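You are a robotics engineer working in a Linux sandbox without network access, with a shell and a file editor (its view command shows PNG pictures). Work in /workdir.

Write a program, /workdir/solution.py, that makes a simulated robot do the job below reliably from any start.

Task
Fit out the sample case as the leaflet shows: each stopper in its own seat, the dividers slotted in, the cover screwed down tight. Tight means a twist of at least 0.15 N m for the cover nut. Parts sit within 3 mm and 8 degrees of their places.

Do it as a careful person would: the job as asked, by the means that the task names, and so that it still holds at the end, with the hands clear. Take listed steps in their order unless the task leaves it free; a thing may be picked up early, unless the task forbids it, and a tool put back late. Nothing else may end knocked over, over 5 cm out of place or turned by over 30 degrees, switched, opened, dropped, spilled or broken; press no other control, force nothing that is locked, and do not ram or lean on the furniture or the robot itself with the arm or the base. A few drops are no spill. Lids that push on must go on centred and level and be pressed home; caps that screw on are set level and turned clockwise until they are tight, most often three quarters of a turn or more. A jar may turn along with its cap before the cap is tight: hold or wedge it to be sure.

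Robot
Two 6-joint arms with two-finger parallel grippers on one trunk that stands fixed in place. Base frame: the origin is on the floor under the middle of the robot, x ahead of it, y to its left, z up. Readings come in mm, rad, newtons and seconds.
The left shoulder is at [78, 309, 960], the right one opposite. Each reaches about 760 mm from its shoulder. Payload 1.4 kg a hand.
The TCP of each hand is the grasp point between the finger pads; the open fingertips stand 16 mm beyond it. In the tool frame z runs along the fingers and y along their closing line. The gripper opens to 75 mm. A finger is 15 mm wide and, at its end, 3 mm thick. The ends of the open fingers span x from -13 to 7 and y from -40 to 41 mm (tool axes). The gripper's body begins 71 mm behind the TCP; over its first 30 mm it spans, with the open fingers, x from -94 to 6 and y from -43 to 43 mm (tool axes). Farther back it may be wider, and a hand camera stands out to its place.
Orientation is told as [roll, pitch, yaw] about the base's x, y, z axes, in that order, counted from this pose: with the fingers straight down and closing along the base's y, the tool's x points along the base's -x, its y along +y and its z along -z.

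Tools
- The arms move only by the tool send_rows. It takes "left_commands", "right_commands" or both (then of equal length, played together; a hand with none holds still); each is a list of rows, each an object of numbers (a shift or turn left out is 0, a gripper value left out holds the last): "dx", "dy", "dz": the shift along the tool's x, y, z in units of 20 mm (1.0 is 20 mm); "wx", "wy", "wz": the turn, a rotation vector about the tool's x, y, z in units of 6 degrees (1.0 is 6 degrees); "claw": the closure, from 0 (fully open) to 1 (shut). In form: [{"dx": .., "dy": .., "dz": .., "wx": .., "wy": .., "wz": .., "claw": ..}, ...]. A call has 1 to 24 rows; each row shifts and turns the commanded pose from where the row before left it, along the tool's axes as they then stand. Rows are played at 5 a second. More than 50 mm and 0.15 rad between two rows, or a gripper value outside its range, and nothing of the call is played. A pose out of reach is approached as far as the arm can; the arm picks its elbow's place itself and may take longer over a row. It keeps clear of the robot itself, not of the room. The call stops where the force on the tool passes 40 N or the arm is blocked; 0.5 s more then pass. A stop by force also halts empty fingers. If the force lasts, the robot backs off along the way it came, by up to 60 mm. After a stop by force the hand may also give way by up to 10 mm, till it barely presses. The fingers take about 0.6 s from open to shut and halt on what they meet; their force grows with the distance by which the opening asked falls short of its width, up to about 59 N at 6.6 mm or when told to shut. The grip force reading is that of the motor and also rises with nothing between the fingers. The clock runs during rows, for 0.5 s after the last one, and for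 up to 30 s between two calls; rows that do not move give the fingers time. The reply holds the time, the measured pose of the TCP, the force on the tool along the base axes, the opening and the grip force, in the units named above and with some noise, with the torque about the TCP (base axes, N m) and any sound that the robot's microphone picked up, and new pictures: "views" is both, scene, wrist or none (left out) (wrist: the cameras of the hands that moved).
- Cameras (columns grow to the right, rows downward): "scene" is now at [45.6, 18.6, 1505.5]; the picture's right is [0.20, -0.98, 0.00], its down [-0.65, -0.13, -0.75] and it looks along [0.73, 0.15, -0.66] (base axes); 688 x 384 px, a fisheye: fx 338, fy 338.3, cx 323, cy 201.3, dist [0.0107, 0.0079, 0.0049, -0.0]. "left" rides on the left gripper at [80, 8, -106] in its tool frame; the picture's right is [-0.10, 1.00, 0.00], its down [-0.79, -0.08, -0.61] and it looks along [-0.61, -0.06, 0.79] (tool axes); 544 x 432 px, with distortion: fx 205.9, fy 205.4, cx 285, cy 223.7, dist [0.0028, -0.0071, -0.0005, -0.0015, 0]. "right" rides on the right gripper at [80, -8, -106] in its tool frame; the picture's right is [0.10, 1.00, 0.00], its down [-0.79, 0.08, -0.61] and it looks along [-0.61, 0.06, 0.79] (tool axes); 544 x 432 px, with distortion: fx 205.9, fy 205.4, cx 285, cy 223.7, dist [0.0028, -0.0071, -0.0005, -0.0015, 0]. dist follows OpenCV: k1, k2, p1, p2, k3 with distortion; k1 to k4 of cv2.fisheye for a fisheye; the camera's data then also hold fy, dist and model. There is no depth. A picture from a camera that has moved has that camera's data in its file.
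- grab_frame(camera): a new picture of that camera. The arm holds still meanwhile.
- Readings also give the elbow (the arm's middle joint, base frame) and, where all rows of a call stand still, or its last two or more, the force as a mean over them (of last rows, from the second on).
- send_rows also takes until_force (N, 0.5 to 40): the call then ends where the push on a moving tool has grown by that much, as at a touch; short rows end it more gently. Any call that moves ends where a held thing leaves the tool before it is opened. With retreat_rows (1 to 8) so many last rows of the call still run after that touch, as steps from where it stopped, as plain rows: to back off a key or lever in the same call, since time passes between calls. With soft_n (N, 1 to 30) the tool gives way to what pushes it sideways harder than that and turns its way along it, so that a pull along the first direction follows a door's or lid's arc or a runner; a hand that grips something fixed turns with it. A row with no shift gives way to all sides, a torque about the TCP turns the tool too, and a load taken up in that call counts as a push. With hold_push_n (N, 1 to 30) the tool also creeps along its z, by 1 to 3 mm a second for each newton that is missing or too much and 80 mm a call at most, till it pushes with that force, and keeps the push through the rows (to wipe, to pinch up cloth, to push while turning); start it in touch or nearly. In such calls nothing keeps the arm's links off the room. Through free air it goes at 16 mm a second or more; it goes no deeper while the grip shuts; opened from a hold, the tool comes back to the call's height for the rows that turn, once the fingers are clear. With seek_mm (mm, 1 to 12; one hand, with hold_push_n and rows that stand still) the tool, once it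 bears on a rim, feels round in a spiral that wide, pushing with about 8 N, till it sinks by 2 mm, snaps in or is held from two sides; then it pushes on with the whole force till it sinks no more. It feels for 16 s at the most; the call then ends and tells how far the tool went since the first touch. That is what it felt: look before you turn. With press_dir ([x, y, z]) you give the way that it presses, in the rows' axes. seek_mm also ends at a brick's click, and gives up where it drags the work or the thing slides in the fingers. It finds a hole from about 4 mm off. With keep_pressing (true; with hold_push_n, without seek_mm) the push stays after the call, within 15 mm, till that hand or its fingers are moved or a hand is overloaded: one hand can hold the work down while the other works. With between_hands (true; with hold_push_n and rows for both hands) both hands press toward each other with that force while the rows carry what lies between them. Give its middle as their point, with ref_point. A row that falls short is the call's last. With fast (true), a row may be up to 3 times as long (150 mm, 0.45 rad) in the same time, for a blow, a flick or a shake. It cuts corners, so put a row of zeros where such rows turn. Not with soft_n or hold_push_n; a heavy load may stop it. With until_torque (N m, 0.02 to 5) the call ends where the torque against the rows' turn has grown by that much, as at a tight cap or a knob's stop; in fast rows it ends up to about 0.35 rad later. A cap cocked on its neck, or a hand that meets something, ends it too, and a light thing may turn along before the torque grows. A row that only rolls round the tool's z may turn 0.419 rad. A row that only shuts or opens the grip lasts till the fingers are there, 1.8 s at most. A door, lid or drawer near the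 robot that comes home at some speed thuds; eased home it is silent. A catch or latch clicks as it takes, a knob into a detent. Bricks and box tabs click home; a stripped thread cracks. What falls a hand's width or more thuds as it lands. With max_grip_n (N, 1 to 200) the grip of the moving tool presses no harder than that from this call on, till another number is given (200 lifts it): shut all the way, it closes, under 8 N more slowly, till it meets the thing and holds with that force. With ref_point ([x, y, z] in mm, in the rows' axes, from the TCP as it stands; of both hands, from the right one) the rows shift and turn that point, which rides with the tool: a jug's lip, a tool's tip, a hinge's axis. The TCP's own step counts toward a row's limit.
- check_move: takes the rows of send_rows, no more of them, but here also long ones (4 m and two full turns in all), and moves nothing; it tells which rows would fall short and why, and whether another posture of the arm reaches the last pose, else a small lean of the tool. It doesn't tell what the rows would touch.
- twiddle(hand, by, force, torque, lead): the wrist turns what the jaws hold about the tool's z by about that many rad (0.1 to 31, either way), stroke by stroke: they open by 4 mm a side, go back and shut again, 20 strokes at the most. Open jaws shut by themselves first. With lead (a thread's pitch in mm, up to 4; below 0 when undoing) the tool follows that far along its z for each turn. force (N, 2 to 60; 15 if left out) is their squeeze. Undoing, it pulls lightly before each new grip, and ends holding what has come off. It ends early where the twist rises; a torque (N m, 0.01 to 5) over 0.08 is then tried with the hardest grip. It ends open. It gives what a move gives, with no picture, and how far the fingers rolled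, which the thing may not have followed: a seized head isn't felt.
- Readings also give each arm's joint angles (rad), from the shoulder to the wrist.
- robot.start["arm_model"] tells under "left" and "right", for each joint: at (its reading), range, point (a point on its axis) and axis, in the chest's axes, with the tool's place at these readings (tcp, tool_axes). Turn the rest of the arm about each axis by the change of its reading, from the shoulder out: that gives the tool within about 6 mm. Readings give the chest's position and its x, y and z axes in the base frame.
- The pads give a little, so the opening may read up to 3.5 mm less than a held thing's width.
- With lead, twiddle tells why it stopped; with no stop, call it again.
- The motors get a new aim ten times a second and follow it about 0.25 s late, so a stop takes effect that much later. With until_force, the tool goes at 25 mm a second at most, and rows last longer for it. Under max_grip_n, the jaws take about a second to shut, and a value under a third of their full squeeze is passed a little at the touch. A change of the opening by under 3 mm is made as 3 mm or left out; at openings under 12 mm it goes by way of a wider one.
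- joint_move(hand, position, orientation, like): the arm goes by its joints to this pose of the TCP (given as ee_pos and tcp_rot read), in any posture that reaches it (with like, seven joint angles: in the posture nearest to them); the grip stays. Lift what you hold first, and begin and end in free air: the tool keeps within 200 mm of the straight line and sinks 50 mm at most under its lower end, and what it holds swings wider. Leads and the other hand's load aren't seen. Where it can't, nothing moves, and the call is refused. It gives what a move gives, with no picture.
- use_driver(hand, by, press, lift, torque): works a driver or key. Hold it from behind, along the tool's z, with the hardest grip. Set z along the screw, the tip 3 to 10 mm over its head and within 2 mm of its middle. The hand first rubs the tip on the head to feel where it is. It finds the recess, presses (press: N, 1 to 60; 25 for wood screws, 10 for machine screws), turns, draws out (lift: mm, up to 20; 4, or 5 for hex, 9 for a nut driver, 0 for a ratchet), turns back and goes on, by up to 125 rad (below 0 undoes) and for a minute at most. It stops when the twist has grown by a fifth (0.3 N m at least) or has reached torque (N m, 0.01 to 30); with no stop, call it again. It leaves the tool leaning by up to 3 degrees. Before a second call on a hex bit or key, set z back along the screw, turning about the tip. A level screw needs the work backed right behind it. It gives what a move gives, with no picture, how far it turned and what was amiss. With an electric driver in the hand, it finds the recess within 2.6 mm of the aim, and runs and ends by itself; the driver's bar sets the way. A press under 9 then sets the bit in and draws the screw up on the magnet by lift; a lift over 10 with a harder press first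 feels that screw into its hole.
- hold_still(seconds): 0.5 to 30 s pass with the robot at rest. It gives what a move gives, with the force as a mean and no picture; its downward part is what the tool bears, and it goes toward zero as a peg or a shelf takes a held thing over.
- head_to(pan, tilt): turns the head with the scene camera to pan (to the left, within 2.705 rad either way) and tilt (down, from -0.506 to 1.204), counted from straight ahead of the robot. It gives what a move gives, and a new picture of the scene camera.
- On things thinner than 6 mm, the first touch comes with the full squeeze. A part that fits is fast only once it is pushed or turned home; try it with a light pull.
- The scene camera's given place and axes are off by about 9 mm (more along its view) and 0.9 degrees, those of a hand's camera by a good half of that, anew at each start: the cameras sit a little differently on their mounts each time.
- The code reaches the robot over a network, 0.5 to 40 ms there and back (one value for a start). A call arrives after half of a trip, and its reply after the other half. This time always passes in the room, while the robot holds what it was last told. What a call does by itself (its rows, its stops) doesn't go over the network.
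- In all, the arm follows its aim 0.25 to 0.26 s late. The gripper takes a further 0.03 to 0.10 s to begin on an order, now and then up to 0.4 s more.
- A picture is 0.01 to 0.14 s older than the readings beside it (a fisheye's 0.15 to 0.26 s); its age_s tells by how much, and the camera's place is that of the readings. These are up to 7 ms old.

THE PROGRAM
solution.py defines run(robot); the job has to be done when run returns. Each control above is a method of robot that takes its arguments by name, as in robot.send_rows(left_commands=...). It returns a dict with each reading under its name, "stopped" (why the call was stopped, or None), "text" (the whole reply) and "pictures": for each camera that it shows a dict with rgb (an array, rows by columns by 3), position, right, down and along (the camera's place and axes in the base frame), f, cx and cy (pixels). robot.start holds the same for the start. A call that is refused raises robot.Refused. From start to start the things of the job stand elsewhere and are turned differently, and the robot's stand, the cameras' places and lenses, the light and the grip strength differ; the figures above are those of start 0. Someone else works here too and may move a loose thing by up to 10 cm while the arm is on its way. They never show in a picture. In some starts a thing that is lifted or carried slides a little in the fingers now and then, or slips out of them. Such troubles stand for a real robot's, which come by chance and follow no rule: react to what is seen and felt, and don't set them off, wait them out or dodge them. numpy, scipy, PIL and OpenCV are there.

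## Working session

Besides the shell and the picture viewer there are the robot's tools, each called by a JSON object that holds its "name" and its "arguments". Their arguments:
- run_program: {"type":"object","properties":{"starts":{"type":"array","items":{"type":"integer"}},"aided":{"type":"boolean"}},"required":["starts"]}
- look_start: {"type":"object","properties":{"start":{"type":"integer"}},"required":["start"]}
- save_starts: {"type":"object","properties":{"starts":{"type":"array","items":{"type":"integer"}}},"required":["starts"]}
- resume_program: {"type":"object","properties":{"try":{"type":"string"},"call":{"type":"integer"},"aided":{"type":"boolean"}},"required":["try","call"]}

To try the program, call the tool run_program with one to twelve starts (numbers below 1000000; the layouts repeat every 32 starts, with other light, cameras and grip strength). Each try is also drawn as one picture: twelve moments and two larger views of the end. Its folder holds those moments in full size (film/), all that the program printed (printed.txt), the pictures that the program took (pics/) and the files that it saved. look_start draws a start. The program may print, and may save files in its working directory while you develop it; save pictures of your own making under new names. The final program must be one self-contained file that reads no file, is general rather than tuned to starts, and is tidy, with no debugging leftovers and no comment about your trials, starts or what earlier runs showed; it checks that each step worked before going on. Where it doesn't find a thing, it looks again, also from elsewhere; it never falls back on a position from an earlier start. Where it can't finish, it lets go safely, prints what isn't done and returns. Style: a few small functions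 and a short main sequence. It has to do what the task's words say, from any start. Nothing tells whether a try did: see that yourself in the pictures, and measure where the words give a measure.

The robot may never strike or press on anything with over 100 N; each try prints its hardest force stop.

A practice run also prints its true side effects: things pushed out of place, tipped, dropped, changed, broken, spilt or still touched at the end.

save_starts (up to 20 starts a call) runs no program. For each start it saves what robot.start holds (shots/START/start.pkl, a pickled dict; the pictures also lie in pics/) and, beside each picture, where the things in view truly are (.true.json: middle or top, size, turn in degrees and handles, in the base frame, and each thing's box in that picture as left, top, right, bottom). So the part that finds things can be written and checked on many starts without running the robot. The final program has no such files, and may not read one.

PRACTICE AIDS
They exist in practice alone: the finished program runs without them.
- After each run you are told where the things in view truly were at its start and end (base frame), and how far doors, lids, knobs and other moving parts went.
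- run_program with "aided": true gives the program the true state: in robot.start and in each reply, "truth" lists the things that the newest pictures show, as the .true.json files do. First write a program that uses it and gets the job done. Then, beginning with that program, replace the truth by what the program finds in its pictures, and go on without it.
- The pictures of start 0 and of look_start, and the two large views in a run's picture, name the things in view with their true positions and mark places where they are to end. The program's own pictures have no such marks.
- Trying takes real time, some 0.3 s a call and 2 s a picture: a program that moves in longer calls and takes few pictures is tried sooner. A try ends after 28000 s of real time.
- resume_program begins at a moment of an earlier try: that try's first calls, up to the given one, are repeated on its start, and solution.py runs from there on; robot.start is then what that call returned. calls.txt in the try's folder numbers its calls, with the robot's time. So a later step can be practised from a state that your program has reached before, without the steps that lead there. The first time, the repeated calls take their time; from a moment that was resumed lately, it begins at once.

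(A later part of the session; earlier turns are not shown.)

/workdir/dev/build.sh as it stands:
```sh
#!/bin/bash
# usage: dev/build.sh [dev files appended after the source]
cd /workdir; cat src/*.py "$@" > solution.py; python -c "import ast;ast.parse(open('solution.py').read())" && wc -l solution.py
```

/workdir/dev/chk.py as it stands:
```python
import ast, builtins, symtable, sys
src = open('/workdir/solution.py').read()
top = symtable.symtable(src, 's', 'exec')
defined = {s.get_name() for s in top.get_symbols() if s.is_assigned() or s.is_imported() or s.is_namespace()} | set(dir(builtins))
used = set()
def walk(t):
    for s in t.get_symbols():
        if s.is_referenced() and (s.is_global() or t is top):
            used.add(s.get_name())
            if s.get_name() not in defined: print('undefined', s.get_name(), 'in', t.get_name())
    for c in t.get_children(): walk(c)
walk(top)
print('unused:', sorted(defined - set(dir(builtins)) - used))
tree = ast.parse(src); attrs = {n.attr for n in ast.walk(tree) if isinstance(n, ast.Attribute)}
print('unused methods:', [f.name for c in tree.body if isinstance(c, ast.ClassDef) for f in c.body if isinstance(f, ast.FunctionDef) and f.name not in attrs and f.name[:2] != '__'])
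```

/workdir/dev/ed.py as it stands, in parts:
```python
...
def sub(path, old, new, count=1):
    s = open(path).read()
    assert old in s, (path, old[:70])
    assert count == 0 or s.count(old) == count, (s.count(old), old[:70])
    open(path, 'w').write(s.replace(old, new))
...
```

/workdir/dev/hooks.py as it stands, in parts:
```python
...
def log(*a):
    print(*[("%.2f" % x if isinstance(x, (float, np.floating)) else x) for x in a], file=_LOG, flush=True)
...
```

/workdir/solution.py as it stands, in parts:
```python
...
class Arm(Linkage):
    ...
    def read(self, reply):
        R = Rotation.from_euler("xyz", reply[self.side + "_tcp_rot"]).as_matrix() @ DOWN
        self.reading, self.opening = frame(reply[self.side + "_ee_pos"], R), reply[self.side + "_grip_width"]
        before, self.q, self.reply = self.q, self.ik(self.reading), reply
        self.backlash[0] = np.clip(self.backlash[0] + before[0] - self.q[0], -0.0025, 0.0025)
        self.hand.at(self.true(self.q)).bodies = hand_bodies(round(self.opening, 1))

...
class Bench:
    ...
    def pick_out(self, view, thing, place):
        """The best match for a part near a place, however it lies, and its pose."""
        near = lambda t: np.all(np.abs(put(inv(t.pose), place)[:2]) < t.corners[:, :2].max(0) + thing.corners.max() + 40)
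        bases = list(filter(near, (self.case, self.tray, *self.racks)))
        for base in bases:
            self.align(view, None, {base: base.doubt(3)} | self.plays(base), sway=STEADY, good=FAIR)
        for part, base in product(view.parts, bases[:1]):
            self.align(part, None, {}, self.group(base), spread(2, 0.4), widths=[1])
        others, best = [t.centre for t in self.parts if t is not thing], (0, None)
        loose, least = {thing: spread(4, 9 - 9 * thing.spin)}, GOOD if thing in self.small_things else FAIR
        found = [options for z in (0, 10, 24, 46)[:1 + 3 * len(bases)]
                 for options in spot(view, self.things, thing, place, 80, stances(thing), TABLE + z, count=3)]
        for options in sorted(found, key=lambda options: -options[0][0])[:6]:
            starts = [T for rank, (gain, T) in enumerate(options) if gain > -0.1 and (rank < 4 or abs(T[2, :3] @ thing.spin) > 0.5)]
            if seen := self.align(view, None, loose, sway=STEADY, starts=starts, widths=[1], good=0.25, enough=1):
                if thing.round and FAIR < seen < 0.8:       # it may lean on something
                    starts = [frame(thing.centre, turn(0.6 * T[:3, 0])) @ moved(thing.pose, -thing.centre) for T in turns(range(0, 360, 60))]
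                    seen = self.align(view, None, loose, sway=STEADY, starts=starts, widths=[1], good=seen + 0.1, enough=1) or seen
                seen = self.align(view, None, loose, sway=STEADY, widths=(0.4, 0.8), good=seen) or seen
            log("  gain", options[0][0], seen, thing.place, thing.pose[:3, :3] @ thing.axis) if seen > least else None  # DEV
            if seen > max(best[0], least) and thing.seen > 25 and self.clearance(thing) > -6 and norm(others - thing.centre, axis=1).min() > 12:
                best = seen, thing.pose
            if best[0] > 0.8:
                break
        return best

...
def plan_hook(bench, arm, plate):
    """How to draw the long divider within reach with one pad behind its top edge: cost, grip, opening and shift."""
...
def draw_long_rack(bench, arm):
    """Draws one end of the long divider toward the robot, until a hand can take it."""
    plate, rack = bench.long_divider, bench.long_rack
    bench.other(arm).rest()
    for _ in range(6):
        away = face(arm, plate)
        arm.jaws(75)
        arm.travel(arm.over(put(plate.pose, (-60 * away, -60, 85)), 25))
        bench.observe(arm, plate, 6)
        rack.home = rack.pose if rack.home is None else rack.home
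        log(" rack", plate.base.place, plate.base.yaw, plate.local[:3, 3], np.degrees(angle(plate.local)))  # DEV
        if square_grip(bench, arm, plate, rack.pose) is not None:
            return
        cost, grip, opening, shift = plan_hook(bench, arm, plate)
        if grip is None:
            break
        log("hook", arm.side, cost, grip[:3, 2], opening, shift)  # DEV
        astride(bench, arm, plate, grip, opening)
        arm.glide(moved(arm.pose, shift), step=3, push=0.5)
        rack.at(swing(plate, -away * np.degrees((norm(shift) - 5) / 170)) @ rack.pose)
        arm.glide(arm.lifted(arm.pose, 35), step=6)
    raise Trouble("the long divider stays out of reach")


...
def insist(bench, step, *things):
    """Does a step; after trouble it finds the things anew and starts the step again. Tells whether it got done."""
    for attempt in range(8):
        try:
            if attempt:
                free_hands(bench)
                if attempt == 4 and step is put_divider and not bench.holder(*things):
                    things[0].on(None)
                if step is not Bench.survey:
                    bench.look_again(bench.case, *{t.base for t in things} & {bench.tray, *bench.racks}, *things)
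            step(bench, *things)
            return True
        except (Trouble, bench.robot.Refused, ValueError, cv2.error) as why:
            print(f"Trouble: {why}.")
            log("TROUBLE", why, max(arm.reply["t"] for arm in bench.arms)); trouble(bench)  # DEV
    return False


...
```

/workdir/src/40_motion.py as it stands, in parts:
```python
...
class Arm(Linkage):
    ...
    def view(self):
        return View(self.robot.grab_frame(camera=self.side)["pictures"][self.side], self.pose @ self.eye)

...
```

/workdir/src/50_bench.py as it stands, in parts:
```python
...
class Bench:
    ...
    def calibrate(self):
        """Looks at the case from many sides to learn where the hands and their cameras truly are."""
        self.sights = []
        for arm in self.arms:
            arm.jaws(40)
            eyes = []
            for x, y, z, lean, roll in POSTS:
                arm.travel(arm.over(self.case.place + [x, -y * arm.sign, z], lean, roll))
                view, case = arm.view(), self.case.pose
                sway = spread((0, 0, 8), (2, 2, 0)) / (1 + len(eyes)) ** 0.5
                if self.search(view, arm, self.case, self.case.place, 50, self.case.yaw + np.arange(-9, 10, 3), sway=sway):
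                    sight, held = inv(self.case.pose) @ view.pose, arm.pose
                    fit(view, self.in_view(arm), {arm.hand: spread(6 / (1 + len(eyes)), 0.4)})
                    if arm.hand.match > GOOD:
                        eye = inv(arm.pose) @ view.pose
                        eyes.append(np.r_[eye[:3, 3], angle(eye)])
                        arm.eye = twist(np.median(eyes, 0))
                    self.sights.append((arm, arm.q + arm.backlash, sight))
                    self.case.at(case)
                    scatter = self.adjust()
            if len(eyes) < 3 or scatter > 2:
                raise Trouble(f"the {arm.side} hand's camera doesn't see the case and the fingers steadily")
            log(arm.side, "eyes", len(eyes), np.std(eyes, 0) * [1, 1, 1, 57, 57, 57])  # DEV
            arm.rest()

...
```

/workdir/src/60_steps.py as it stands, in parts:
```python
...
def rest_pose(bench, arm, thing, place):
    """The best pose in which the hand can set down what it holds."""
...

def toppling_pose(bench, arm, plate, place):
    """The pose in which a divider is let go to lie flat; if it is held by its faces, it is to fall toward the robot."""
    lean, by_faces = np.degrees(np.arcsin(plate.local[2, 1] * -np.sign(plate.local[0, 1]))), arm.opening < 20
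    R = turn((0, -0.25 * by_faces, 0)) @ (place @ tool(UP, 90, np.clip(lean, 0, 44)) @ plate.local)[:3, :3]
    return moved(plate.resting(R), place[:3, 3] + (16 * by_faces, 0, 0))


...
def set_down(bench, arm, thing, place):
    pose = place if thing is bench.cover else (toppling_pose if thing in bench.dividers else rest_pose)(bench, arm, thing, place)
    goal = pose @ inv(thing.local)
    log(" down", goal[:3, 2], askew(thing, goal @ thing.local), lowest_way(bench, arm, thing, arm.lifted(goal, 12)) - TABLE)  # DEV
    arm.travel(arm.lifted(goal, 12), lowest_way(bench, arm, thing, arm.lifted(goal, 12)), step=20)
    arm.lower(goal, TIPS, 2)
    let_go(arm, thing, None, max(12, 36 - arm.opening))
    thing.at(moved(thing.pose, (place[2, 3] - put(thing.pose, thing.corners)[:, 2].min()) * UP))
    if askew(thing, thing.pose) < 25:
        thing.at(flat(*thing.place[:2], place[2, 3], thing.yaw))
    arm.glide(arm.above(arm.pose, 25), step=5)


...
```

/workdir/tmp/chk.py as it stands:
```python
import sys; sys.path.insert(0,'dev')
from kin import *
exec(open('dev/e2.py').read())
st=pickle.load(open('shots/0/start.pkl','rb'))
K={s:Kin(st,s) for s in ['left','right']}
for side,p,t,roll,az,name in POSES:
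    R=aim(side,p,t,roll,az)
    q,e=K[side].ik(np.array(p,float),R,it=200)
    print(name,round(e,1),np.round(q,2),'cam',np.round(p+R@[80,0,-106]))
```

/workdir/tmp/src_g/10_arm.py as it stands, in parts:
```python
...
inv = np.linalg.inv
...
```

```bash
cd /workdir && cat dev/x_cock.py dev/full.py; cat dev/hooks.py; cat dev/ed.py
```

```text
class Enough(Exception): pass
_twist = twist_nut; STROKES = [0, 2]
def twist_nut(*a):
    STROKES[0] += 1
    if STROKES[0] >= STROKES[1]: raise Enough
    return _twist(*a)
def few_strokes(bench, nut):
    arm, stud = nut_arm(bench, nut), bench.studs[bench.nuts.index(nut)]
    log(" pose", put(inv(stud.pose), nut.place), askew(nut, nut.pose), nut.astray); STROKES[0] = 0
    with suppress(Enough): return screw_nut(bench, nut)
    let_go(arm, nut, stud, 22)
    arm.glide(arm.above(arm.pose, 30))
    arm.rest()
    T = [x["centre"] for x in bench.robot.grab_frame(camera="scene")["truth"] if x["name"] == nut.name]
    log(" TRUEZ", min(T or [UP], key=lambda c: norm(c - nut.place))[2])
_enter = enter; SPOIL = [None]
def enter(bench, arm, thing, seat, *a, **k):
    _enter(bench, arm, thing, seat, *a, **k)
    if SPOIL[0] and thing in bench.nuts:
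        how, SPOIL[0] = SPOIL[0], None
        at = arm.pose; x, y = at[:3, 0], at[:3, 1]; p = thing.place
        arm.glide(moved(at, 12 * UP), step=4)
        if how[0] == 'off':
            arm.poise(moved(at, how[1] * x + 4 * UP), TIPS, 0.6, 6)
            log(" spoil", arm.lower(moved(at, how[1] * x + 4 * UP), TIPS, 6))
            arm.glide(moved(at, -2 * UP), step=5); log(" spoil", put(inv(at), arm.pose[:3, 3]))
        else:
            goal = frame(np.r_[bench.studs[bench.nuts.index(thing)].place[:2], p[2] + 3], turn(y * np.radians(how[1]))) @ frame(-p) @ at
            arm.glide(moved(goal, 10 * UP), step=8); arm.poise(goal, put(thing.local, [(0, 0, 0)]), 0.5, 6)
            log(" spoil", arm.lower(goal, put(thing.local, [(0, 0, 0)]), 4))
            stud = bench.studs[bench.nuts.index(thing)]; arm.press(3, thing.place)
            let_go(arm, thing, stud, 22); thing.local = flat(0, 0, THREAD); snap(bench, arm, [thing])
            arm.glide(moved(at, 20 * UP), step=8)
            raise Trouble("planted")
def push_log(bench):
    arm = bench.left; g = arm.glide
    def glide(*goals, **k):
        g(*goals, **k); log("  tips", put(arm.pose, (0, 0, 16)), "goal", put(goals[-1], (0, 0, 16)), arm.reply["left_contact_force"], arm.reply["t"])
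    arm.glide = glide
def main(robot):
    robot = Counted(robot); b = Bench(robot); CAP[0] = 2000
    for name, step, *things in plan(b)[:6]: insist(b, step, *things)
    insist(b, put_cover, b.cover); save(b, "cover")
    s = 1 if b.case.home[1, 3] > 2 else -1
    for nut, how in zip(b.nuts, [('tilt', -17), ('off', 2.5 * s), ('tilt', -23), ('off', -2.5 * s)]):
        log("STUD", b.studs[b.nuts.index(nut)].place, how)
        SPOIL[0] = how; insist(b, few_strokes, nut)
    save(b, "nuts")
    insist(b, return_case)
    log("END", robot.t, "real", int(time.time() - _T0))
def main(robot):
    robot = Counted(robot)
    _run(robot)
    log("END", robot.t, "real", int(time.time() - _T0))


# ---- dev only
import pickle, time, os, re
_T0 = time.time()
np.set_printoptions(suppress=True, precision=2, linewidth=200)
_LOG = open("log.txt", "w"); _N = [0]; SAVE = [True]
def log(*a):
    print(*[("%.2f" % x if isinstance(x, (float, np.floating)) else x) for x in a], file=_LOG, flush=True)
def show(view, things, wanted, match):
    _N[0] += 1
    log("  [%03d] fit" % _N[0], ",".join(t.name[:10] for t in wanted[:1]), "%.2f" % match, "n=%d" % sum(t.seen for t in wanted))
    if SAVE[0]:
        k = 2
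        im = cv2.resize((255 * (view.rgb[:, :, ::-1] / 255) ** 0.8).astype(np.uint8), None, fx=k, fy=k, interpolation=cv2.INTER_CUBIC)
        try:
            for u in view.pixels(view.outlines(things, wanted, 4.0)[0]):
                cv2.circle(im, tuple(np.int32((u + .5) * k * 16 - 8)), 14, (255, 255, 0), -1, cv2.LINE_AA, 4)
        except Exception as e: pass
        cv2.imwrite("f%03d.jpg" % _N[0], im if view.parts[0].data["model"] == "fisheye" else im[::-1, ::-1], [1, 88])
def snap(b, arm, wanted): show(arm.view(), b.things + [arm.hand], wanted, 0)
def truth(robot, name, camera="scene"):
    t = robot.grab_frame(camera=camera).get("truth") or []
    return [(np.round(x["centre"], 1), x["yaw"]) for x in t if name in x["name"]]
def extra(r): return [l for l in r['text'].split('\n') if not l.startswith(('left_', 'right_', 'chest', 'head', 't:'))]
TRUTH = {}; CAP = [7200]
class Counted:
    def __init__(self, robot, n=0): self.r, self.n, self.start, self.Refused, self.t = robot, n, robot.start, robot.Refused, 0
    def __getattr__(self, k):
        def f(**a):
            self.n += 1
            if time.time() - _T0 > CAP[0]: raise RuntimeError('time cap')
            r = getattr(self.r, k)(**a)
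            self.t = r.get("t", self.t)
            if r.get("truth"): TRUTH["last"] = r["truth"]
            for l in r["text"].split("\n"):
                if re.search("sound|thud|click|crack|left the|leaves", l, re.I): log("  HEARD", self.t, l[:150])
            return r
        return f
def trouble(b):
    r = b.robot.grab_frame(camera="scene")
    _N[0] += 1; cv2.imwrite("f%03d.jpg" % _N[0], r["pictures"]["scene"]["rgb"][:, :, ::-1]); log("  [%03d] trouble scene" % _N[0])
    for a in b.arms:
        r = b.robot.grab_frame(camera=a.side)
        _N[0] += 1; cv2.imwrite("f%03d.jpg" % _N[0], r["pictures"][a.side]["rgb"][::-1, ::-1, ::-1]); log("  [%03d] trouble" % _N[0], a.side, a.opening)
    try: save(b, "tr%03d" % _N[0])
    except Exception as e: log("no save", e)
_run, _insist = run, insist
def insist(b, step, *things):
    log("STEP", step.__name__, *[t.name for t in things], b.robot.t, "call", b.robot.n, "real", int(time.time() - _T0))
    ok = _insist(b, step, *things)
    T = TRUTH.get("last", []); c = [x for x in T if x["name"] == "sample case"]
    for t in things:
        if c and t.rides(b.case) and t in b.stoppers + b.short_dividers + [b.long_divider]:
            C = flat(*c[0]["centre"][:2], TABLE, c[0]["yaw"] + 90)
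            for x in T:
                p = put(inv(C), x["centre"])
                if x["name"] == t.name and norm(p[:2] - t.local[:2, 3]) < 20: log(" TRUE", p.round(1), "tilt", x["tilt"])
    return ok
def save(b, name):
    for a in b.arms: a.reply = {k: v for k, v in a.reply.items() if k != 'pictures'}
    class P(pickle.Pickler):
        def persistent_id(s, o):
            if o is b.robot: return 'robot'
            if isinstance(o, type) and globals().get(o.__name__) is o and o.__name__ in ('Body', 'Thing', 'Arm', 'Bench', 'View'): return o.__name__
    b.calls = b.robot.n
    with open(name + '.ck', 'wb') as f: P(f).dump(b)
    log('SAVED', name, 'call', b.calls, 't', max(a.reply['t'] for a in b.arms))
def load(robot, path):
    robot = Counted(robot)
    class U(pickle.Unpickler):
        def persistent_load(s, k): return robot if k == 'robot' else globals()[k]
    b = U(open('/workdir/runs/' + path + '.ck', 'rb')).load(); robot.n = b.calls
    return b
def run(robot):
    import traceback
    try: main(robot)
    except Exception: log('CRASH', traceback.format_exc()[-900:]); print('CRASH')
def renew(b):
    """new models into an old checkpoint"""
    b.case.bodies = make_case(make_stoppers()).bodies
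    if not hasattr(b, 'studs'):
        b.studs = [make_stud().on(b.case, flat(x, y, WALL)) for x, y in STUDS]; b.things += b.studs
    for t, n in zip([b.table, b.tray] + b.stoppers + b.nuts + b.short_dividers + [b.long_divider], [make_table(), make_tray()] + make_stoppers() + [make_nut()] * 4 + [make_short_divider()] * 4 + [make_long_divider()]):
        t.bodies = n.bodies
        t.__dict__.update({k: v for k, v in n.__dict__.items() if k not in ("base", "local")})
    for t in b.things + [a.hand for a in b.arms]: t.play = IN_CLIPS if t.base in (b.long_rack, b.short_rack) else None
    b.long_rack.clips = make_rack("", (18, 70), 60, (0,)).clips; b.short_rack.clips = make_rack("", (72, 55), 45, RACK_PLACES).clips
    b.cover.bodies = make_cover('haze' if b.cover.base is b.case else 'glass').bodies
    return b
DUMP = [40]
def dump(b, view, arm, loose, wanted, sway):
    if not SAVE[0] or DUMP[0] <= 0: return
    DUMP[0] -= 1
    T = b.in_view(arm); ix = lambda t: -1 if t is None else T.index(t) if t in T else -2
    pickle.dump(dict(pic=[v.data for v in view.parts], cam=[v.pose for v in view.parts], things=[(t.name, ix(t.base), t.local, t.pose) for t in T], w=arm and arm.opening,
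                     loose={ix(t): s for t, s in loose.items()}, wanted=[ix(t) for t in wanted], sway=sway), open('d%03d.pkl' % _N[0], 'wb'))
def spy(b, thing):
    t = b.robot.grab_frame(camera="scene").get("truth") or []
    t = [x for x in t if x["name"] == thing.name]
    if t:
        x = min(t, key=lambda x: norm(np.array(x["centre"]) - thing.place)); log(" true", np.array(x["centre"]), x["yaw"])

def tt(b, arm, t, tag):
    if not TRUTH: return
    x = [x for x in b.robot.grab_frame(camera=arm.side).get("truth") or [] if x["name"] == t.name]
    log(" " + tag, x[0]["tilt"] if x else -1)
A, V, M, N, B, S, H = ['/workdir/' + p for p in ('src/10_arm.py', 'src/20_vision.py', 'src/30_models.py', 'src/40_motion.py', 'src/50_bench.py', 'src/60_steps.py', 'dev/hooks.py')]
def sub(path, old, new, count=1):
    s = open(path).read()
    assert old in s, (path, old[:70])
    assert count == 0 or s.count(old) == count, (s.count(old), old[:70])
    open(path, 'w').write(s.replace(old, new))
def span(path, first, after, new):
    s = open(path).read(); a = s.index(first); b = s.index(after, a + 1) if after else len(s)
    open(path, 'w').write(s[:a] + new + s[b:])
```

```bash
cd /workdir && export OMP_NUM_THREADS=1 && cp -r src tmp/src_h && python - <<'E'
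exec(open('dev/ed.py').read())
sub(B, "good=seen + 0.1, enough=1) or seen", "good=seen + 0.05, enough=1) or seen")
sub(S, "except (Trouble, bench.robot.Refused, ValueError, cv2.error) as why:", "except (Trouble, bench.robot.Refused, ValueError, IndexError, cv2.error) as why:")
E
cat > dev/final.sh <<'E'
#!/bin/bash
cd /workdir; cat src/*.py | grep -v '# DEV' > solution.py; python -c "import ast;ast.parse(open('solution.py').read())" && wc -l solution.py && python dev/chk.py
E
chmod +x dev/final.sh; dev/final.sh; python -m pyflakes solution.py 2>&1 | head -20; grep -n "cost\|state" solution.py; cat dev/fuzz.py | head -50
```

```text
2069 solution.py
unused: ['run']
unused methods: []
python3.13: No module named pyflakes
899:        state = lambda: (view.pose, [(t.local, t.seen, t.match) for t in things])
906:        before = state()
914:                best, kept = match, state()
1629:    """How to draw the long divider within reach with one pad behind its top edge: cost, grip, opening and shift."""
1659:        cost, grip, opening, shift = plan_hook(bench, arm, plate)
# ideal robot with one Trouble thrown at a random motion of each step. usage: fuzz.py seed n n ..
exec(open('/workdir/dev/fake.py').read())
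import io, contextlib
insist=globals().get('_insist',insist); trouble=lambda b:None
Arm.read_=Arm.read; Rb.Refused=KeyboardInterrupt
HITS=[]; COUNT=[0]; AT=[-1]; WHERE=['']
def wrap(name):
    f=getattr(Arm,name)
    def g(s,*a,**k):
        COUNT[0]+=1
        if COUNT[0]==AT[0]:
            if name=='follow' and not k.get('until_torque'): f(s,a[0][:rng.integers(len(a[0]))+1])
            WHERE[0]='>'.join(x.name for x in traceback.extract_stack()[2:-1]); raise Trouble('FUZZ')
        return f(s,*a,**k)
    setattr(Arm,name,g)
for m in ('follow','poise','lower'): wrap(m)
def again(b,*things):
    b.scene()
    for t in things:
        if t in b.small_things and t.base not in b.studs or t in b.parts and not t.base:
            if b.holder(t): raise RuntimeError('looking for held')
            t.on(None).astray=True; b.close_view(t.place)
Bench.look_again=again; Views=lambda v:None
SPAN={'park_nut':8,'draw_case':5,'put_stopper':14,'put_divider':22,'turn_back':5,'put_cover':12,'screw_nut':14,'return_case':5}
for n in map(int,sys.argv[2:]):
    Arm.read=Arm.read_; b=setup(n,int(sys.argv[1])); out=[]; rng=np.random.default_rng(int(sys.argv[1])*77+n)
    Arm.read=lambda s,r:None; b.robot.hold_still=lambda **k:None
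    for name,step,*things in plan(b)[1:]:
        if 'checked' in name: continue
        COUNT[0]=0; AT[0]=rng.integers(1,SPAN[step.__name__]+1); YMAX[0]=0
        with contextlib.redirect_stdout(io.StringIO()) as o:
            try: ok=insist(b,step,*things)
            except Exception as e: ok=False; print('Trouble',traceback.format_exc()[-500:].replace('\n',' '))
        lines=[l for l in o.getvalue().split('\n') if l.startswith('Trouble') and l!='Trouble: FUZZ.']
        if lines or YMAX[0]>600: out.append('\n   %s %s y%.0f [%s] %d x %s'%('ok' if ok else 'FAIL',name,YMAX[0],WHERE[0],len(lines),lines[:1]))
        HITS.append(o.getvalue().count('FUZZ'))
        if not ok: break
    if out: print(n,''.join(out),flush=True)
print('hits',sum(HITS),'of',len(HITS))
```

```bash
cd /workdir && cat src/20_vision.py src/30_models.py
```

```text
# ---------------------------------------------------------------- seeing
# Things are unions of convex bodies. Their outlines are fitted to the colour edges of a picture.

COLOURS = dict(table=(196, 180, 142), wood=(105, 58, 38), felt=(28, 56, 38), slot=(55, 30, 20), brass=(170, 120, 35),
               board=(56, 55, 60), cork=(190, 135, 85), pale=(200, 160, 110), brown=(135, 80, 45),
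               black=(26, 24, 24), ply=(195, 148, 88), steel=(105, 98, 92), hand=(62, 60, 60),
               glass=(180, 175, 150), haze=(118, 116, 108), other=(90, 80, 70))
NAMES = list(COLOURS)


def tone(rgb):
    """Brightness and two hues, in which shading counts for little."""
    return np.log(np.asarray(rgb, np.float32) + 10) @ np.float32([[0.12, 0.8, 0.3], [0.12, -0.8, 0.3], [0.12, 0, -0.6]])


TONES = tone([COLOURS[name] for name in NAMES])


class Body:
    def __init__(self, points, colour, trust=1.0):
        hull = ConvexHull(points)
        self.corners, self.colour, self.trust = hull.points[hull.vertices], NAMES.index(colour), trust
        self.middle = (self.corners.min(0) + self.corners.max(0)) / 2
        self.radius = norm(self.corners - self.middle, axis=1).max()
        self.planes = np.unique(hull.equations.round(6), axis=0)
        pairs = [(i, j, np.delete(hull.simplices[i], k)) for i, row in enumerate(hull.neighbors)
                 for k, j in enumerate(row) if i < j and hull.equations[i, :3] @ hull.equations[j, :3] < 0.99999]
        self.faces = hull.equations[[(i, j) for i, j, _ in pairs]]
        self.edges = hull.points[[ends for _, _, ends in pairs]]

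    def outline(self, eye):
        facing = self.faces[..., :3] @ eye + self.faces[..., 3] > 0
        return self.edges[facing[:, 0] != facing[:, 1]]

    def hit(self, eye, rays):
        """How far each ray goes before it meets the body."""
        far = np.full(len(rays), np.inf)
        to = self.middle - eye
        near = np.flatnonzero(to @ to - (rays @ to) ** 2 < self.radius ** 2)
        slope = rays[near] @ self.planes[:, :3].T + 1e-12
        cross = -(self.planes[:, :3] @ eye + self.planes[:, 3]) / slope
        enter, leave = np.where(slope < 0, cross, 0).max(1), np.where(slope > 0, cross, np.inf).min(1)
        far[near] = np.where(enter < leave, enter, np.inf)
        return far


class Thing:
    """A rigid thing. It may ride on another one, its base: a stopper on the tray, a nut in the hand."""

    def __init__(self, name, bodies, **traits):
        self.name, self.bodies, self.base, self.local = name, bodies, None, np.eye(4)
        self.seen, self.match, self.round, self.astray, self.play, self.home, self.axis = 0.0, 0.0, False, False, None, None, UP
        self.__dict__.update(traits)
        self.spin = traits.get("axis", UP * self.round)     # the turn that doesn't show

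    pose = property(lambda self: self.base.pose @ self.local if self.base else self.local)
    place = property(lambda self: self.pose[:3, 3])
    yaw = property(lambda self: heading(self.pose[:3, 0]))
    corners = property(lambda self: np.vstack([body.corners for body in self.bodies]))
    middle = property(lambda self: (self.corners.min(0) + self.corners.max(0)) / 2)
    centre = property(lambda self: put(self.pose, self.middle))

    def at(self, pose):
        self.local = inv(self.base.pose) @ pose if self.base else pose
        return self

    def on(self, base, local=None, play=None):
        """Lets the thing ride on a base; play is the spread of its pose there, if it sits loosely."""
        pose = self.pose if local is None else base.pose @ local
        self.base, self.play = base, play
        return self.at(pose)

    def rides(self, other):
        return self is other or bool(self.base) and self.base.rides(other)

    def doubt(self, mm):
        """The spread of a shift by that much over its base, and of a turn that moves its outline as far.
        A thing that has gone astray may also lie askew on something."""
        yaw = 0 if self.round else min(np.degrees(mm / norm(self.corners[:, :2], axis=1).max()), 4)
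        return spread(mm - mm * np.abs(self.pose[2, :3]), mm * (1 - self.spin)) if self.astray else on_table(mm, yaw)

    def resting(self, R):
        """The pose in which it stands on the ground with its middle over the origin, if it is turned so."""
        return frame((*-(R @ self.middle)[:2], -(self.corners @ R[2]).min()), R)

    def gap(self, points):
        """About how near the points come to the thing; below 0 if one is inside."""
        local, corners = put(inv(self.pose), points), self.corners
        local = local[np.all((local > corners.min(0) - 30) & (local < corners.max(0) + 30), 1)]
        return min((local @ b.planes[:, :3].T + b.planes[:, 3]).max(1).min(initial=30) for b in self.bodies)


class View:
    """A picture, and the pose of its camera."""

    def __init__(self, picture, pose=None):
        self.data, self.rgb = picture, picture["rgb"].astype(np.float32)
        axes = np.transpose([picture[k] for k in ("right", "down", "along")])
        self.pose = frame(picture["position"], turn(angle(axes))) if pose is None else pose
        self.tones = cv2.GaussianBlur(tone(self.rgb), (0, 0), 0.7)
        if picture["model"] == "fisheye":       # the head's camera is the paler one
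            self.tones *= np.float32([1.2, 1.65, 1.65])

    eye = property(lambda self: self.pose[:3, 3])
    parts = property(lambda self: [self])

    def pixels(self, points):
        c, (k1, k2, k3, k4, *_) = put(inv(self.pose), points), self.data["dist"]
        x, y = np.moveaxis(c[..., :2] / np.maximum(c[..., 2:], 1.0), -1, 0)
        r2 = np.clip(x * x + y * y, 1e-12, 5)
        if self.data["model"] == "fisheye":
            t = np.arctan(np.sqrt(r2))
            k = t * (1 + k1 * t ** 2 + k2 * t ** 4 + k3 * t ** 6 + k4 * t ** 8) / np.sqrt(r2)
            x, y = x * k, y * k
        else:
            k = 1 + k1 * r2 + k2 * r2 ** 2
            x, y = x * k + 2 * k3 * x * y + k4 * (r2 + 2 * x * x), y * k + k3 * (r2 + 2 * y * y) + 2 * k4 * x * y
        return np.stack([self.data["f"] * x + self.data["cx"], self.data["fy"] * y + self.data["cy"]], -1)

    def sample(self, image, uv):
        uv = uv.astype(np.float32)
        return cv2.remap(image, uv[..., 0], uv[..., 1], cv2.INTER_CUBIC, borderMode=cv2.BORDER_REPLICATE)

    def cast(self, things, points):
        """For the ray to each point: the number of the first body met, and its distance."""
        rays = points - self.eye
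        rays /= norm(rays, axis=1)[:, None]
        far = np.array([body.hit(put(inv(t.pose), self.eye), rays @ t.pose[:3, :3])
                        for t in things for body in t.bodies])
        return np.where(np.isfinite(far.min(0)), far.argmin(0), -1), far.min(0)

    def colours(self, things, points):
        """What is expected in the direction of each point."""
        palette = np.array([body.colour for t in things for body in t.bodies] + [NAMES.index("other")])
        return palette[self.cast(things, points.reshape(-1, 3))[0]].reshape(points.shape[:-1])

    def shows(self, points):
        uv, size = self.pixels(points), np.array(self.rgb.shape[1::-1])
        return np.all((uv > 4) & (uv < size - 5), -1) & (put(inv(self.pose), points)[..., 2] > 20)

    def outlines(self, things, wanted, gap=3.0):
        """Points on the visible outlines of the wanted things, with what is expected at either side."""
        eye, f, found = self.eye, self.data["f"], []
        bodies = [(t, body) for t in things for body in t.bodies]
        for number, (thing, body) in enumerate(bodies):
            if thing in wanted and body.trust:
                ends = put(thing.pose, body.outline(put(inv(thing.pose), eye)))
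                depth = norm(ends - eye, axis=2)[..., None]
                rays = (ends - eye) / depth
                length = np.r_[0, np.cumsum(norm(rays[:, 1] - rays[:, 0], axis=1))] * f
                at = np.arange(gap / 2, length[-1], gap)
                edge = np.searchsorted(length, at) - 1
                share = ((at - length[edge]) / np.diff(length)[edge])[:, None]
                weights = np.stack([1 - share, share], 1) / depth[edge]
                points = (ends[edge] * weights).sum(1) / weights.sum(1)
                out = np.cross(points - eye, ends[edge, 1] - ends[edge, 0])
                out *= (np.sign(out @ (eye - put(thing.pose, body.middle))) / norm(out, axis=1))[:, None]
                found.append(np.c_[points, out, np.full(len(at), number)])
        found = np.vstack(found)
        found = found[self.shows(found[:, :3])]
        points, out, number = found[:, :3], found[:, 3:6], found[:, 6].astype(int)
        far = norm(points - eye, axis=1)
        nudge = out * (far / f)[:, None]
        first, depth = self.cast(things, np.vstack([points + k * nudge for k in (-0.2, -1.2, 0.4, 1.8)]))
        first, depth = first.reshape(4, -1), depth.reshape(4, -1)
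        colours = np.array([body.colour for _, body in bodies] + [NAMES.index("other")])[first]
        good = (first[0] == number) & (colours[1] == colours[0]) & (colours[2] == colours[3]) \
            & (colours[2] != colours[0]) & (depth[2:].min(0) > far - 0.04 * far)
        owners = np.array([wanted.index(t) if t in wanted else -1 for t, _ in bodies])
        trust = np.array([body.trust for _, body in bodies])
        return points[good], out[good], owners[number[good]], trust[number[good]], colours[0, good], colours[2, good]

    def edges(self, points, out, inside, outside, reach):
        """How like the expected edge the picture is, at each whole pixel across the outline.
        Shade and sheen can turn an edge's brightness round, so any edge counts a little unless its hues speak against it."""
        uv = self.pixels(points)
        along = self.pixels(points + np.cross(out, points - self.eye) * 0.002) - uv
        along /= norm(along, axis=1)[:, None]
        normal = along[:, ::-1] * [1, -1]
        normal *= np.sign(((self.pixels(points + 0.3 * out) - uv) * normal).sum(1))[:, None]
        line = uv[:, None] + normal[:, None] * np.arange(-reach - 1, reach + 2)[:, None]
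        tones = np.mean([self.sample(self.tones, line + k * along[:, None]) for k in (-1.5, 0, 1.5)], 0)
        change, wanted = tones[:, 2:] - tones[:, :-2], (TONES[outside] - TONES[inside])[:, None]
        size, step = norm(wanted, axis=2), norm(change, axis=2)
        rise = np.maximum((change * wanted).sum(2) / size, 0) ** 2 / (step + 1e-3)
        against = np.minimum((change * wanted)[..., 1:].sum(2) / (norm(wanted[..., 1:], axis=2) + 0.1), 0)
        return uv, normal, np.maximum(peaks(rise / (0.3 * size + 0.02)), 0.4 * peaks(np.maximum(step + 1.5 * against, 0) / 0.06))

    def sharpen(self, uv, normal, offset):
        """The edge near each offset, to a fraction of a pixel."""
        steps = np.arange(-2.5, 2.6, 0.5)
        rgb = self.sample(self.rgb, uv[:, None] + normal[:, None] * (offset[:, None] + steps)[..., None])
        slope = np.einsum("nlc,nc->nl", rgb[:, 2:] - rgb[:, :-2], rgb[:, -2] - rgb[:, 1])
        weight = np.maximum(slope - 0.5 * slope.max(1)[:, None], 0) + 1e-6
        return offset + weight @ steps[1:-1] / weight.sum(1)


class Views(View):
    """Several pictures side by side, to be fitted as one. Its points are those of its latest outlines."""

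    def __init__(self, views):
        self.views, self.pose, self.counts = views, views[0].pose, []
        self.rgb, self.tones = np.hstack([v.rgb for v in views]), np.hstack([v.tones for v in views])

    eye = property(lambda self: np.repeat([v.eye for v in self.views], self.counts, 0))
    parts = property(lambda self: self.views)

    def outlines(self, things, wanted, gap=3.0):
        found = [view.outlines(things, wanted, gap) for view in self.views]
        self.counts = [len(points) for points, *_ in found]
        return [np.concatenate(column) for column in zip(*found)]

    def pixels(self, points):
        shares = zip(self.views, np.split(points, np.cumsum(self.counts)))
        return np.vstack([view.pixels(own) + (k * view.rgb.shape[1], 0) for k, (view, own) in enumerate(shares)])


def peaks(rows):
    """Near 1 where a row has a local maximum above 1."""
    highest = np.maximum(rows, np.maximum(np.roll(rows, 1, 1), np.roll(rows, -1, 1)))
    return np.tanh(rows ** 2) * (rows / (highest + 1e-6)) ** 3


def twist(v):
    return frame(v[:3], turn(v[3:]))


def spread(mm, degrees):
    return np.r_[np.broadcast_to(mm, 3), np.radians(np.broadcast_to(degrees, 3))]


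def on_table(mm, degrees):
    return spread((mm, mm, 0), (0, 0, degrees))


def fit(view, things, loose, wanted=None, hand=None, sway=np.zeros(6)):
    """Moves the loose things ({thing: spread}), and sways the camera along with its hand,
    until the outlines of the wanted things lie on the picture's edges. Tells what share of them does."""
    wanted = list(wanted or loose)
    scale = np.concatenate([sway] + list(loose.values()))
    free, pivot = np.flatnonzero(scale), frame((hand or view).pose[:3, 3])
    camera, grip, starts = view.pose, hand and hand.pose, [thing.local for thing in loose]

    def apply(x):
        v = np.zeros(len(scale))
        v[free] = x * scale[free]
        shift = pivot @ twist(v[:6]) @ inv(pivot)
        view.pose = shift @ camera
        if hand:
            hand.at(shift @ grip)
        for thing, start, own in zip(loose, starts, v[6:].reshape(-1, 6)):
            thing.local = start @ twist(own)

    def slopes(points, out, owner, uv, normal):
        pull = out * (((view.pixels(points + 0.1 * out) - uv) * normal).sum(1) / 0.1)[:, None]
        movers = [(pivot, -1.0 * np.array([not t.rides(hand) for t in wanted]))]
        movers += [(thing.pose, np.array([t.rides(thing) for t in wanted])) for thing in loose]
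        parts = [np.c_[pull @ T[:3, :3], np.cross(points - T[:3, 3], pull) @ T[:3, :3]] * follows[owner, None]
                 for T, follows in movers]
        return (np.hstack(parts) * scale)[:, free]

    x, rng = np.zeros(len(free)), np.random.default_rng(0)
    for stage in range(4):
        points, out, owner, trust, inside, outside = view.outlines(things, wanted, 3.0 if stage else 4.0)
        if len(points) < 6:
            apply(0 * x)
            for thing in wanted:
                thing.seen = thing.match = 0.0
            return 0.0
        uv, normal, _ = view.edges(points, out, inside, outside, 0)
        J = slopes(points, out, owner, uv, normal)
        doubt = max(np.percentile(norm(J, axis=1), 80) / (1, 3.5, 99, 99)[stage], 1.0)
        reach = int(min(2.5 * doubt + 3, 60))
        score = view.edges(points, out, inside, outside, reach)[2]
        if stage < 2:
            x = x + search(score * trust[:, None], J, x, doubt, 1 / (1, 3.5)[stage], rng)
        else:
            close = score * np.exp(-(np.arange(-reach, reach + 1) / 2.5) ** 2)
            offset, weight = view.sharpen(uv, normal, close.argmax(1) - reach), close.max(1) * trust
            step = np.zeros(len(x))
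            for width in (2.0, 1.2, 0.8, 0.6, 0.6):
                w = weight / (1 + ((offset - J @ step) / width) ** 2) ** 2
                info = (J.T * w) @ J + np.eye(len(x))
                step = np.linalg.solve(info, (J.T * w) @ offset - x)
            x = x + step
        apply(x)
    hits = (close.max(1) > 0.25) & (np.abs(offset - J @ step) < 1.2)
    for k, thing in enumerate(wanted):
        thing.seen = trust[owner == k].sum()
        thing.match = (trust * hits)[owner == k].sum() / (thing.seen + 3)
    telling = np.abs(J) / np.abs(J).max(0).clip(1e-9) * trust[:, None]
    weakest = ((hits @ telling + 0.5) / (telling.sum(0) + 1)).min()
    log("      m %.2f w %.2f" % (hits @ trust / (trust.sum() + 3), weakest))  # DEV
    return (hits @ trust / (trust.sum() + 3) + weakest) / 2


def search(score, J, x, doubt, width, rng):
    """The step that puts most outline points on edges: tries many, then narrows down around the best."""
    reach, rows = score.shape[1] // 2, np.arange(len(score))
    best = np.zeros((1, len(x)))
    for blur in np.geomspace(max(doubt / 3, 0.8), 0.8, 6):
        soft = np.tanh(gaussian_filter1d(score, blur, axis=1, mode="constant") * blur * 2)
        soft[:, [0, -1]] = 0
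        if len(best) == 1:
            tries = rng.normal(size=(1500, len(x))) * 1.2 * width
        else:
            shape = np.linalg.cholesky(inv(J.T @ J / len(J) / blur ** 2 * len(x) / 2 + np.eye(len(x)) * 4 / width ** 2))
            tries = np.repeat(best, 50, 0) + rng.normal(size=(50 * len(best), len(x))) @ shape.T
        tries = np.vstack([best, tries])
        at = np.clip(np.rint(tries @ J.T).astype(int) + reach, 0, 2 * reach)
        worth = soft[rows, at].sum(1) - (0.5 + 0.002 * len(rows)) * ((x + tries) ** 2).sum(1)
        best = tries[np.argsort(-worth)[:12]]
    return best[0]


def grid(centre, half, step, z):
    xs, ys = (c + np.arange(-(h // step), h // step + 1) * step for c, h in zip(centre, np.broadcast_to(half, 2)))
    return np.stack(np.broadcast_arrays(xs[:, None], ys[None], z), -1)


def likeness(view, things, points):
    """How like each known colour the picture is at the points, the light being judged by the table;
    what colour is expected there, and how well that explains the picture."""
    near = lambda off: np.float32(1 / (1 + ((off / 0.13) ** 2).sum(-1)))
    table = grid((600, 0), (200, 560), 12, TABLE)
    table = table[view.shows(table) & (view.colours(things, table) == NAMES.index("table"))]
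    tint = np.median(view.sample(view.tones, view.pixels(table[None]))[0], 0) - TONES[0] if len(table) else 0
    tones, expected = view.sample(view.tones, view.pixels(points)) - tint, view.colours(things, points)
    usual = np.array([np.median(tones[expected == k], 0) if k in expected else own for k, own in enumerate(TONES)])
    return near(tones[..., None, :] - TONES), expected, np.maximum(near(tones - TONES[expected]), near(tones - usual[expected]))


def gains(view, things, thing, poses, patch, area):
    """How much better a thing, with what rides on it, explains the colours: for each pose, shifted all over the area."""
    parts, others = [t for t in things if t.rides(thing)], [t for t in things if not t.rides(thing)]
    like, behind, explained = likeness(view, others, area)
    open_ = np.float32(view.shows(area) & (behind != NAMES.index("hand")))
    mean = lambda image, mask: cv2.matchTemplate(image * open_, np.float32(mask / mask.sum()), cv2.TM_CCORR)
    scores, before = [], thing.local
    for pose in poses:
        thing.at(pose)
        labels = view.colours(parts, patch)
        inside = ~np.isin(labels, (NAMES.index("other"), NAMES.index("glass")))
        rim = cv2.dilate(np.uint8(inside), np.ones((7, 7))) > cv2.dilate(np.uint8(inside), np.ones((3, 3)))
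        gain = sum(mean(like[..., k] - explained, labels == k) * np.mean(labels[inside] == k) for k in set(labels[inside]))
        scores.append(gain + 0.5 * mean(explained - 0.6, rim))
    thing.local = before
    return scores


def spot(view, things, thing, centre, half, stances, z=TABLE, count=1):
    """The places in an area at which a thing best explains the colours: for each, its poses with their gains, the best first."""
    size = max(norm(put(inv(thing.pose) @ t.pose, t.corners), axis=1).max() for t in things if t.rides(thing)) + 30
    step, poses = min(size / 22, 5.0), [flat(*centre[:2], z) @ stance for stance in stances]
    patch, area = grid(centre, size, step, z), grid(centre, np.add(half, size), step, z)
    scores, found = np.mean([gains(part, things, thing, poses, patch, area) for part in view.parts], 0), []
    places = area[len(patch) // 2:, len(patch) // 2:][:scores.shape[1], :scores.shape[2]].reshape(-1, 3)
    scores = scores.reshape(len(poses), -1)
    for _ in range(count):
        near = np.flatnonzero(norm(places - places[scores.max(0).argmax()], axis=1) < 24)
        own = [(row.max(), flat(*places[near[row.argmax()]]) @ stance) for row, stance in zip(scores[:, near], stances)]
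        found.append(sorted(own, key=lambda option: -option[0]))
        scores[:, near] = -1
    return found


# ---------------------------------------------------------------- what the things are like (mm)
# A thing's origin is the middle of its foot. The case's x is its short axis; a divider's x is its normal.
# A stopper or a nut is round about its axis, and its last body is the one to be gripped.

FLOOR, WALL, STUD_TOP, BOARD, SHEET = 8.4, 46.4, 60.3, 8.0, 3.0
RING, BOX = 4.0, 10.0       # the heights of the seats' rims
THREAD, PITCH = 9.4, 0.8    # how far above the rim a stud's thread takes a nut, and its pitch
TIGHT = 0.15                # the twist that a nut must have (N m)
STUDS = [(x, y) for y in (158, -158) for x in (55, -55)]
SLOTS = (90, 30, -30, -90)
RACK_PLACES = (-54, -18, 18, 54)
TILTS = (np.pi / 2, 0, -0.7, 0.7)       # a loose divider lies, stands or leans


def block(xs, ys, zs, colour, bevel=0.2, trust=1.0):
    corners = np.array([(x, y, z) for x in xs for y in ys for z in zs], float)
    inward = -np.sign(corners - corners.mean(0)) * bevel
    return Body(np.vstack([corners + inward * keep for keep in 1 - np.eye(3)]), colour, trust)


def drum(foot, top, zs, colour, pose=np.eye(4), trust=1.0, bevel=0.9, sides=24):
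    """A cylinder or cone about z, from its diameters."""
    profile = [(foot / 2 - bevel, zs[0]), (foot / 2, zs[0] + bevel), (top / 2, zs[1] - bevel), (top / 2 - bevel, zs[1])]
    around = np.arange(sides) * 2 * np.pi / sides
    return Body(put(pose, [(r * np.cos(a), r * np.sin(a), z) for r, z in profile for a in around]), colour, trust)


def make_table():
    return Thing("table", [block((340, 1000), (-600, 600), (TABLE - 30, TABLE), "table", trust=0)])


def make_tray():
    return Thing("tray", [block((-69.5, 69.5), (-124.3, 124.3), (0, BOARD), "board", 0.7)])


def make_case(stoppers):
    bodies = [block((-78, 78), (-166, 166), (0, FLOOR - 0.1), "wood", 1.1),
              block((-68, 68), (-148, 148), (2, FLOOR), "felt", 0.01, 0)]
    for s in (-1, 1):
        bodies += [block((s * 72, s * 78), (-166, 166), (FLOOR - 2, WALL), "wood", 0.6),
                   block((-78, 78), (s * 152, s * 166), (FLOOR - 2, WALL), "wood", 0.6),
                   block((s * 68, s * 73), (-152, 152), (FLOOR - 0.3, WALL), "wood"),
                   block((-72, 72), (s * 148, s * 153), (FLOOR - 0.3, WALL), "wood"),
                   block((-2.4, 2.4), (s * 147.9, s * 149), (FLOOR, WALL - 3), "slot", 0.01, 0.5)]
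        bodies += [block((s * 67.9, s * 69), (y - 2.4, y + 2.4), (FLOOR, WALL - 3), "slot", 0.01, 0.5) for y in SLOTS]
    for stopper in stoppers:
        (x, y, _), rim = stopper.corners.max(0) + 3.5, (FLOOR - 1, FLOOR + (RING if stopper.round else BOX))
        body = drum(2 * x, 2 * x, rim, "felt", bevel=0.1) if stopper.round else block((-x, x), (-y, y), rim, "felt")
        bodies.append(Body(body.corners + stopper.seat[:3, 3] - FLOOR * UP, "felt", 0))
    return Thing("case", bodies)


def make_stud():
    return Thing("stud", [drum(4.8, 4.8, (-1, STUD_TOP - WALL), "brass", sides=12)], round=True)


def lying_cork(name, length, width, colour, home, seat):
    body = drum(width, width, (-length / 2, length / 2), colour, frame((0, 0, width / 2), turn((0, np.pi / 2, 0))))
    return Thing(name, [body], width=width, hold=width / 2 - 4, axis=np.eye(3)[0],
                 home=flat(-36, home, BOARD), seat=flat(-35, seat, FLOOR))


def upright_stopper(name, foot, top, height, home, seat, head=0, colour="cork"):
    bodies = [drum(foot, foot, (0, head), colour), drum(top, top, (head - 1, height), "pale")] if head else \
        [drum(foot, top, (0, height), colour)]
    return Thing(name, bodies, width=top if head else (foot + top) / 2, hold=max(head + 3.5, height - 18), round=True,
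                 home=flat(36, home, BOARD), seat=flat(35, seat, FLOOR))


def make_stoppers():
    """In the leaflet's order: the lying corks, then the upright stoppers."""
    return [lying_cork("long wine cork", 53.8, 25, "pale", -51, 120),
            lying_cork("natural wine cork", 44.8, 24, "cork", 102, 60),
            lying_cork("fat sparkling cork", 47.8, 30, "cork", -102, 0),
            lying_cork("dark granule cork", 43.6, 23, "brown", 51, -60),
            lying_cork("short wine cork", 32.8, 22, "cork", 0, -120),
            upright_stopper("plastic-top stopper", 28.5, 19.5, 31.5, 0, 120, 12.2, "black"),
            upright_stopper("wood-top stopper", 33.6, 19.5, 33.7, -102, 60, 14.4, "wood"),
            upright_stopper("jar bung", 40, 35.7, 25.4, 102, 0),
            upright_stopper("metal-top stopper", 30.5, 19.5, 32.6, 51, -60, 13.4, "brass"),
            upright_stopper("tapered flask cork", 22, 18.3, 33.1, -51, -120)]


def make_rack(name, half, clip, places):
    clips = [block((x + s * 2.5, x + s * 8.3), (y - 8, y + 8), (BOARD - 1, 19.7), "black", 0.7)
             for x in places for s in (-1, 1) for y in (-clip, clip)]
    return Thing(name, [block((-half[0], half[0]), (-half[1], half[1]), (0, BOARD), "steel", 0.7)] + clips,
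                 clips=np.array(list(product(places, (-clip, clip), [0]))))


def make_long_divider():
    ends = [-151.5] + [y + s * 2.4 for y in SLOTS[::-1] for s in (-1, 1)] + [151.5]
    bodies = [block((-2, 2), ys, (0, 37), "ply") for ys in zip(ends[::2], ends[1::2])]
    return Thing("long divider", bodies + [block((-2, 2), (-151.5, 151.5), (0, 18.5), "ply")],
                 width=4, half=151.5, hold=112, tilts=TILTS, notches=np.array(list(product([0], SLOTS, (23, 28, 33)))))


def make_short_divider():
    bodies = [block((-2, 2), (s * 2.4, s * 71.5), (0, 37), "ply") for s in (-1, 1)]
    return Thing("short divider", bodies + [block((-2, 2), (-71.5, 71.5), (18.5, 37), "ply")],
                 width=4, half=71.5, hold=40, tilts=TILTS, notches=np.array(list(product([0], [0], (4, 9, 14)))))


def make_cover(colour="glass"):
    return Thing("cover", [block((-8, 8), (-30, 30), (SHEET, 25.1), "wood", 3),
                           block((-78, 78), (-166.2, 166.2), (0, SHEET), colour, trust=0.5)],
                 width=16, half=166.2, tilts=(0, -0.3, 0.3), seat=flat(0, 0, WALL, 180))


def make_nut():
    hole = drum(6.6, 6.6, (-0.02, 11.02), "slot", trust=0.5, bevel=0.01, sides=12)
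    return Thing("cover nut", [hole, drum(14, 14, (0, 4), "brass", trust=0), drum(25.3, 25.3, (2.8, 11), "brass", bevel=0.7)],
                 width=25.3, round=True)


def stances(thing):
    """The ways in which a part can come to lie. A divider may lean, and it or the cover may be propped up."""
    side, over = turn((0, np.pi / 2, 0)), turn((0, np.pi, 0))
    around = lambda R, yaws: [T[:3, :3] @ R for T in turns(yaws)]
    if thing.round:
        ways = [np.eye(3), over] + around(side, range(0, 360, 30))
    elif thing.spin.any():
        ways = [side] + around(np.eye(3), range(-90, 90, 18))
    else:
        tilts = [turn((0, tilt, 0)) for tilt in thing.tilts]
        tilts += [turn((s * 27 / thing.half, 0, 0)) @ tilts[0] for s in (-1, 1)]
        ways = [R for tilt in tilts for R in around(tilt, range(-90, 90, 10))]
    return [thing.resting(R) for R in ways]


FINGER = [(16, -5.2, 0, 2.8), (2.5, -18.9, 0.3, 5.2), (-10.2, -28, 0.6, 7.5), (-45, -65, 4, 21.8), (-62, -80, 3, 27)]


@cache
def hand_bodies(opening):
    """FINGER gives sections along the tool's z: the far edge's x, and the y of the inner and the outer face."""
    bodies = [Body([(x, s * (y + opening / 2), z) for z, far, *ys in FINGER[a:b] for x in (5.5, far) for y in ys], "hand", trust)
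              for s in (-1, 1) for a, b, trust in ((0, 3, 1), (2, 4, 1), (3, 5, 0))]
    return bodies + [block((-94, 9), (-62, 62), (-120, -57), "hand", trust=0)]


@cache
def hand_points(opening):
    """Points all over the fingers, the palm and the camera's housing."""
    zs = np.r_[16:-20:-3, -20:-63:-7]
    far, inner, outer = (np.interp(-zs, [-row[0] for row in FINGER], [row[k] for row in FINGER]) for k in (1, 2, 3))
    points = [np.c_[5.5 + (far - 5.5) * share, s * (y + opening / 2), zs]
              for share in (0, 0.33, 0.67, 1) for y in (inner, outer) for s in (-1, 1)]
    palm = [(x, y, z) for x in (-94, -40, 9) for y in (-55, 0, 55) for z in (-62, -100)]
    return np.vstack(points + [palm, np.array(list(np.ndindex(2, 2, 2))) * [34, 54, 34] + [68, -27, -130]])
```

```bash
cd /workdir && export OMP_NUM_THREADS=1 && python - <<'E'
exec(open('dev/ed.py').read())
sub(S, "cost, grip, opening, shift = plan_hook(bench, arm, plate)", "_, grip, opening, shift = plan_hook(bench, arm, plate)")
sub(S, 'log("hook", arm.side, cost, grip', 'log("hook", arm.side, grip')
E
cat > dev/unused.py <<'E'
import ast
t = ast.parse(open('/workdir/solution.py').read())
for f in ast.walk(t):
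    if isinstance(f, ast.FunctionDef):
        st = {n.id for n in ast.walk(f) if isinstance(n, ast.Name) and isinstance(n.ctx, ast.Store)} | {a.arg for a in f.args.args}
        ld = {n.id for n in ast.walk(f) if isinstance(n, ast.Name) and isinstance(n.ctx, ast.Load)}
        if u := st - ld - {'_', 'self'}: print(f.name, u)
E
dev/final.sh; python dev/unused.py; dev/build.sh dev/hooks.py dev/full.py; (timeout 500 python dev/fake.py 3 0 1 2 3 4 5 > tmp/fake.txt 2>&1 &) ; timeout 500 python dev/fuzz.py 5 6 7 8 9 2>&1 | tail -20; cat tmp/fake.txt | tail
```

```text
2069 solution.py
unused: ['run']
unused methods: []
toppling_pose {'bench'}
calibrate {'held'}
2232 solution.py
6 
   ok the long divider slotted in y584 [put_divider>glide] 1 x ["Trouble: the long divider isn't in its place."]
hits 90 of 112
0 
1 
2 
3 
4 
5 
```

```bash
cd /workdir && export OMP_NUM_THREADS=1 && python - <<'E'
exec(open('dev/ed.py').read())
sub(B, "sight, held = inv(self.case.pose) @ view.pose, arm.pose", "sight = inv(self.case.pose) @ view.pose")
sub(S, "def toppling_pose(bench, arm, plate, place):", "def toppling_pose(arm, plate, place):")
sub(S, """    pose = place if thing is bench.cover else (toppling_pose if thing in bench.dividers else rest_pose)(bench, arm, thing, place)
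""", """    pose = rest_pose(bench, arm, thing, place) if thing in bench.small_things else \\
        toppling_pose(arm, thing, place) if thing in bench.dividers else place
""")
E
grep -n "toppling_pose" -r src dev/*.py | head; dev/final.sh; python dev/unused.py; dev/build.sh dev/hooks.py dev/x_cock.py
```

```text
src/60_steps.py:124:def toppling_pose(arm, plate, place):
src/60_steps.py:144:        toppling_pose(arm, thing, place) if thing in bench.dividers else place
2070 solution.py
unused: ['run']
unused methods: []
2280 solution.py
```

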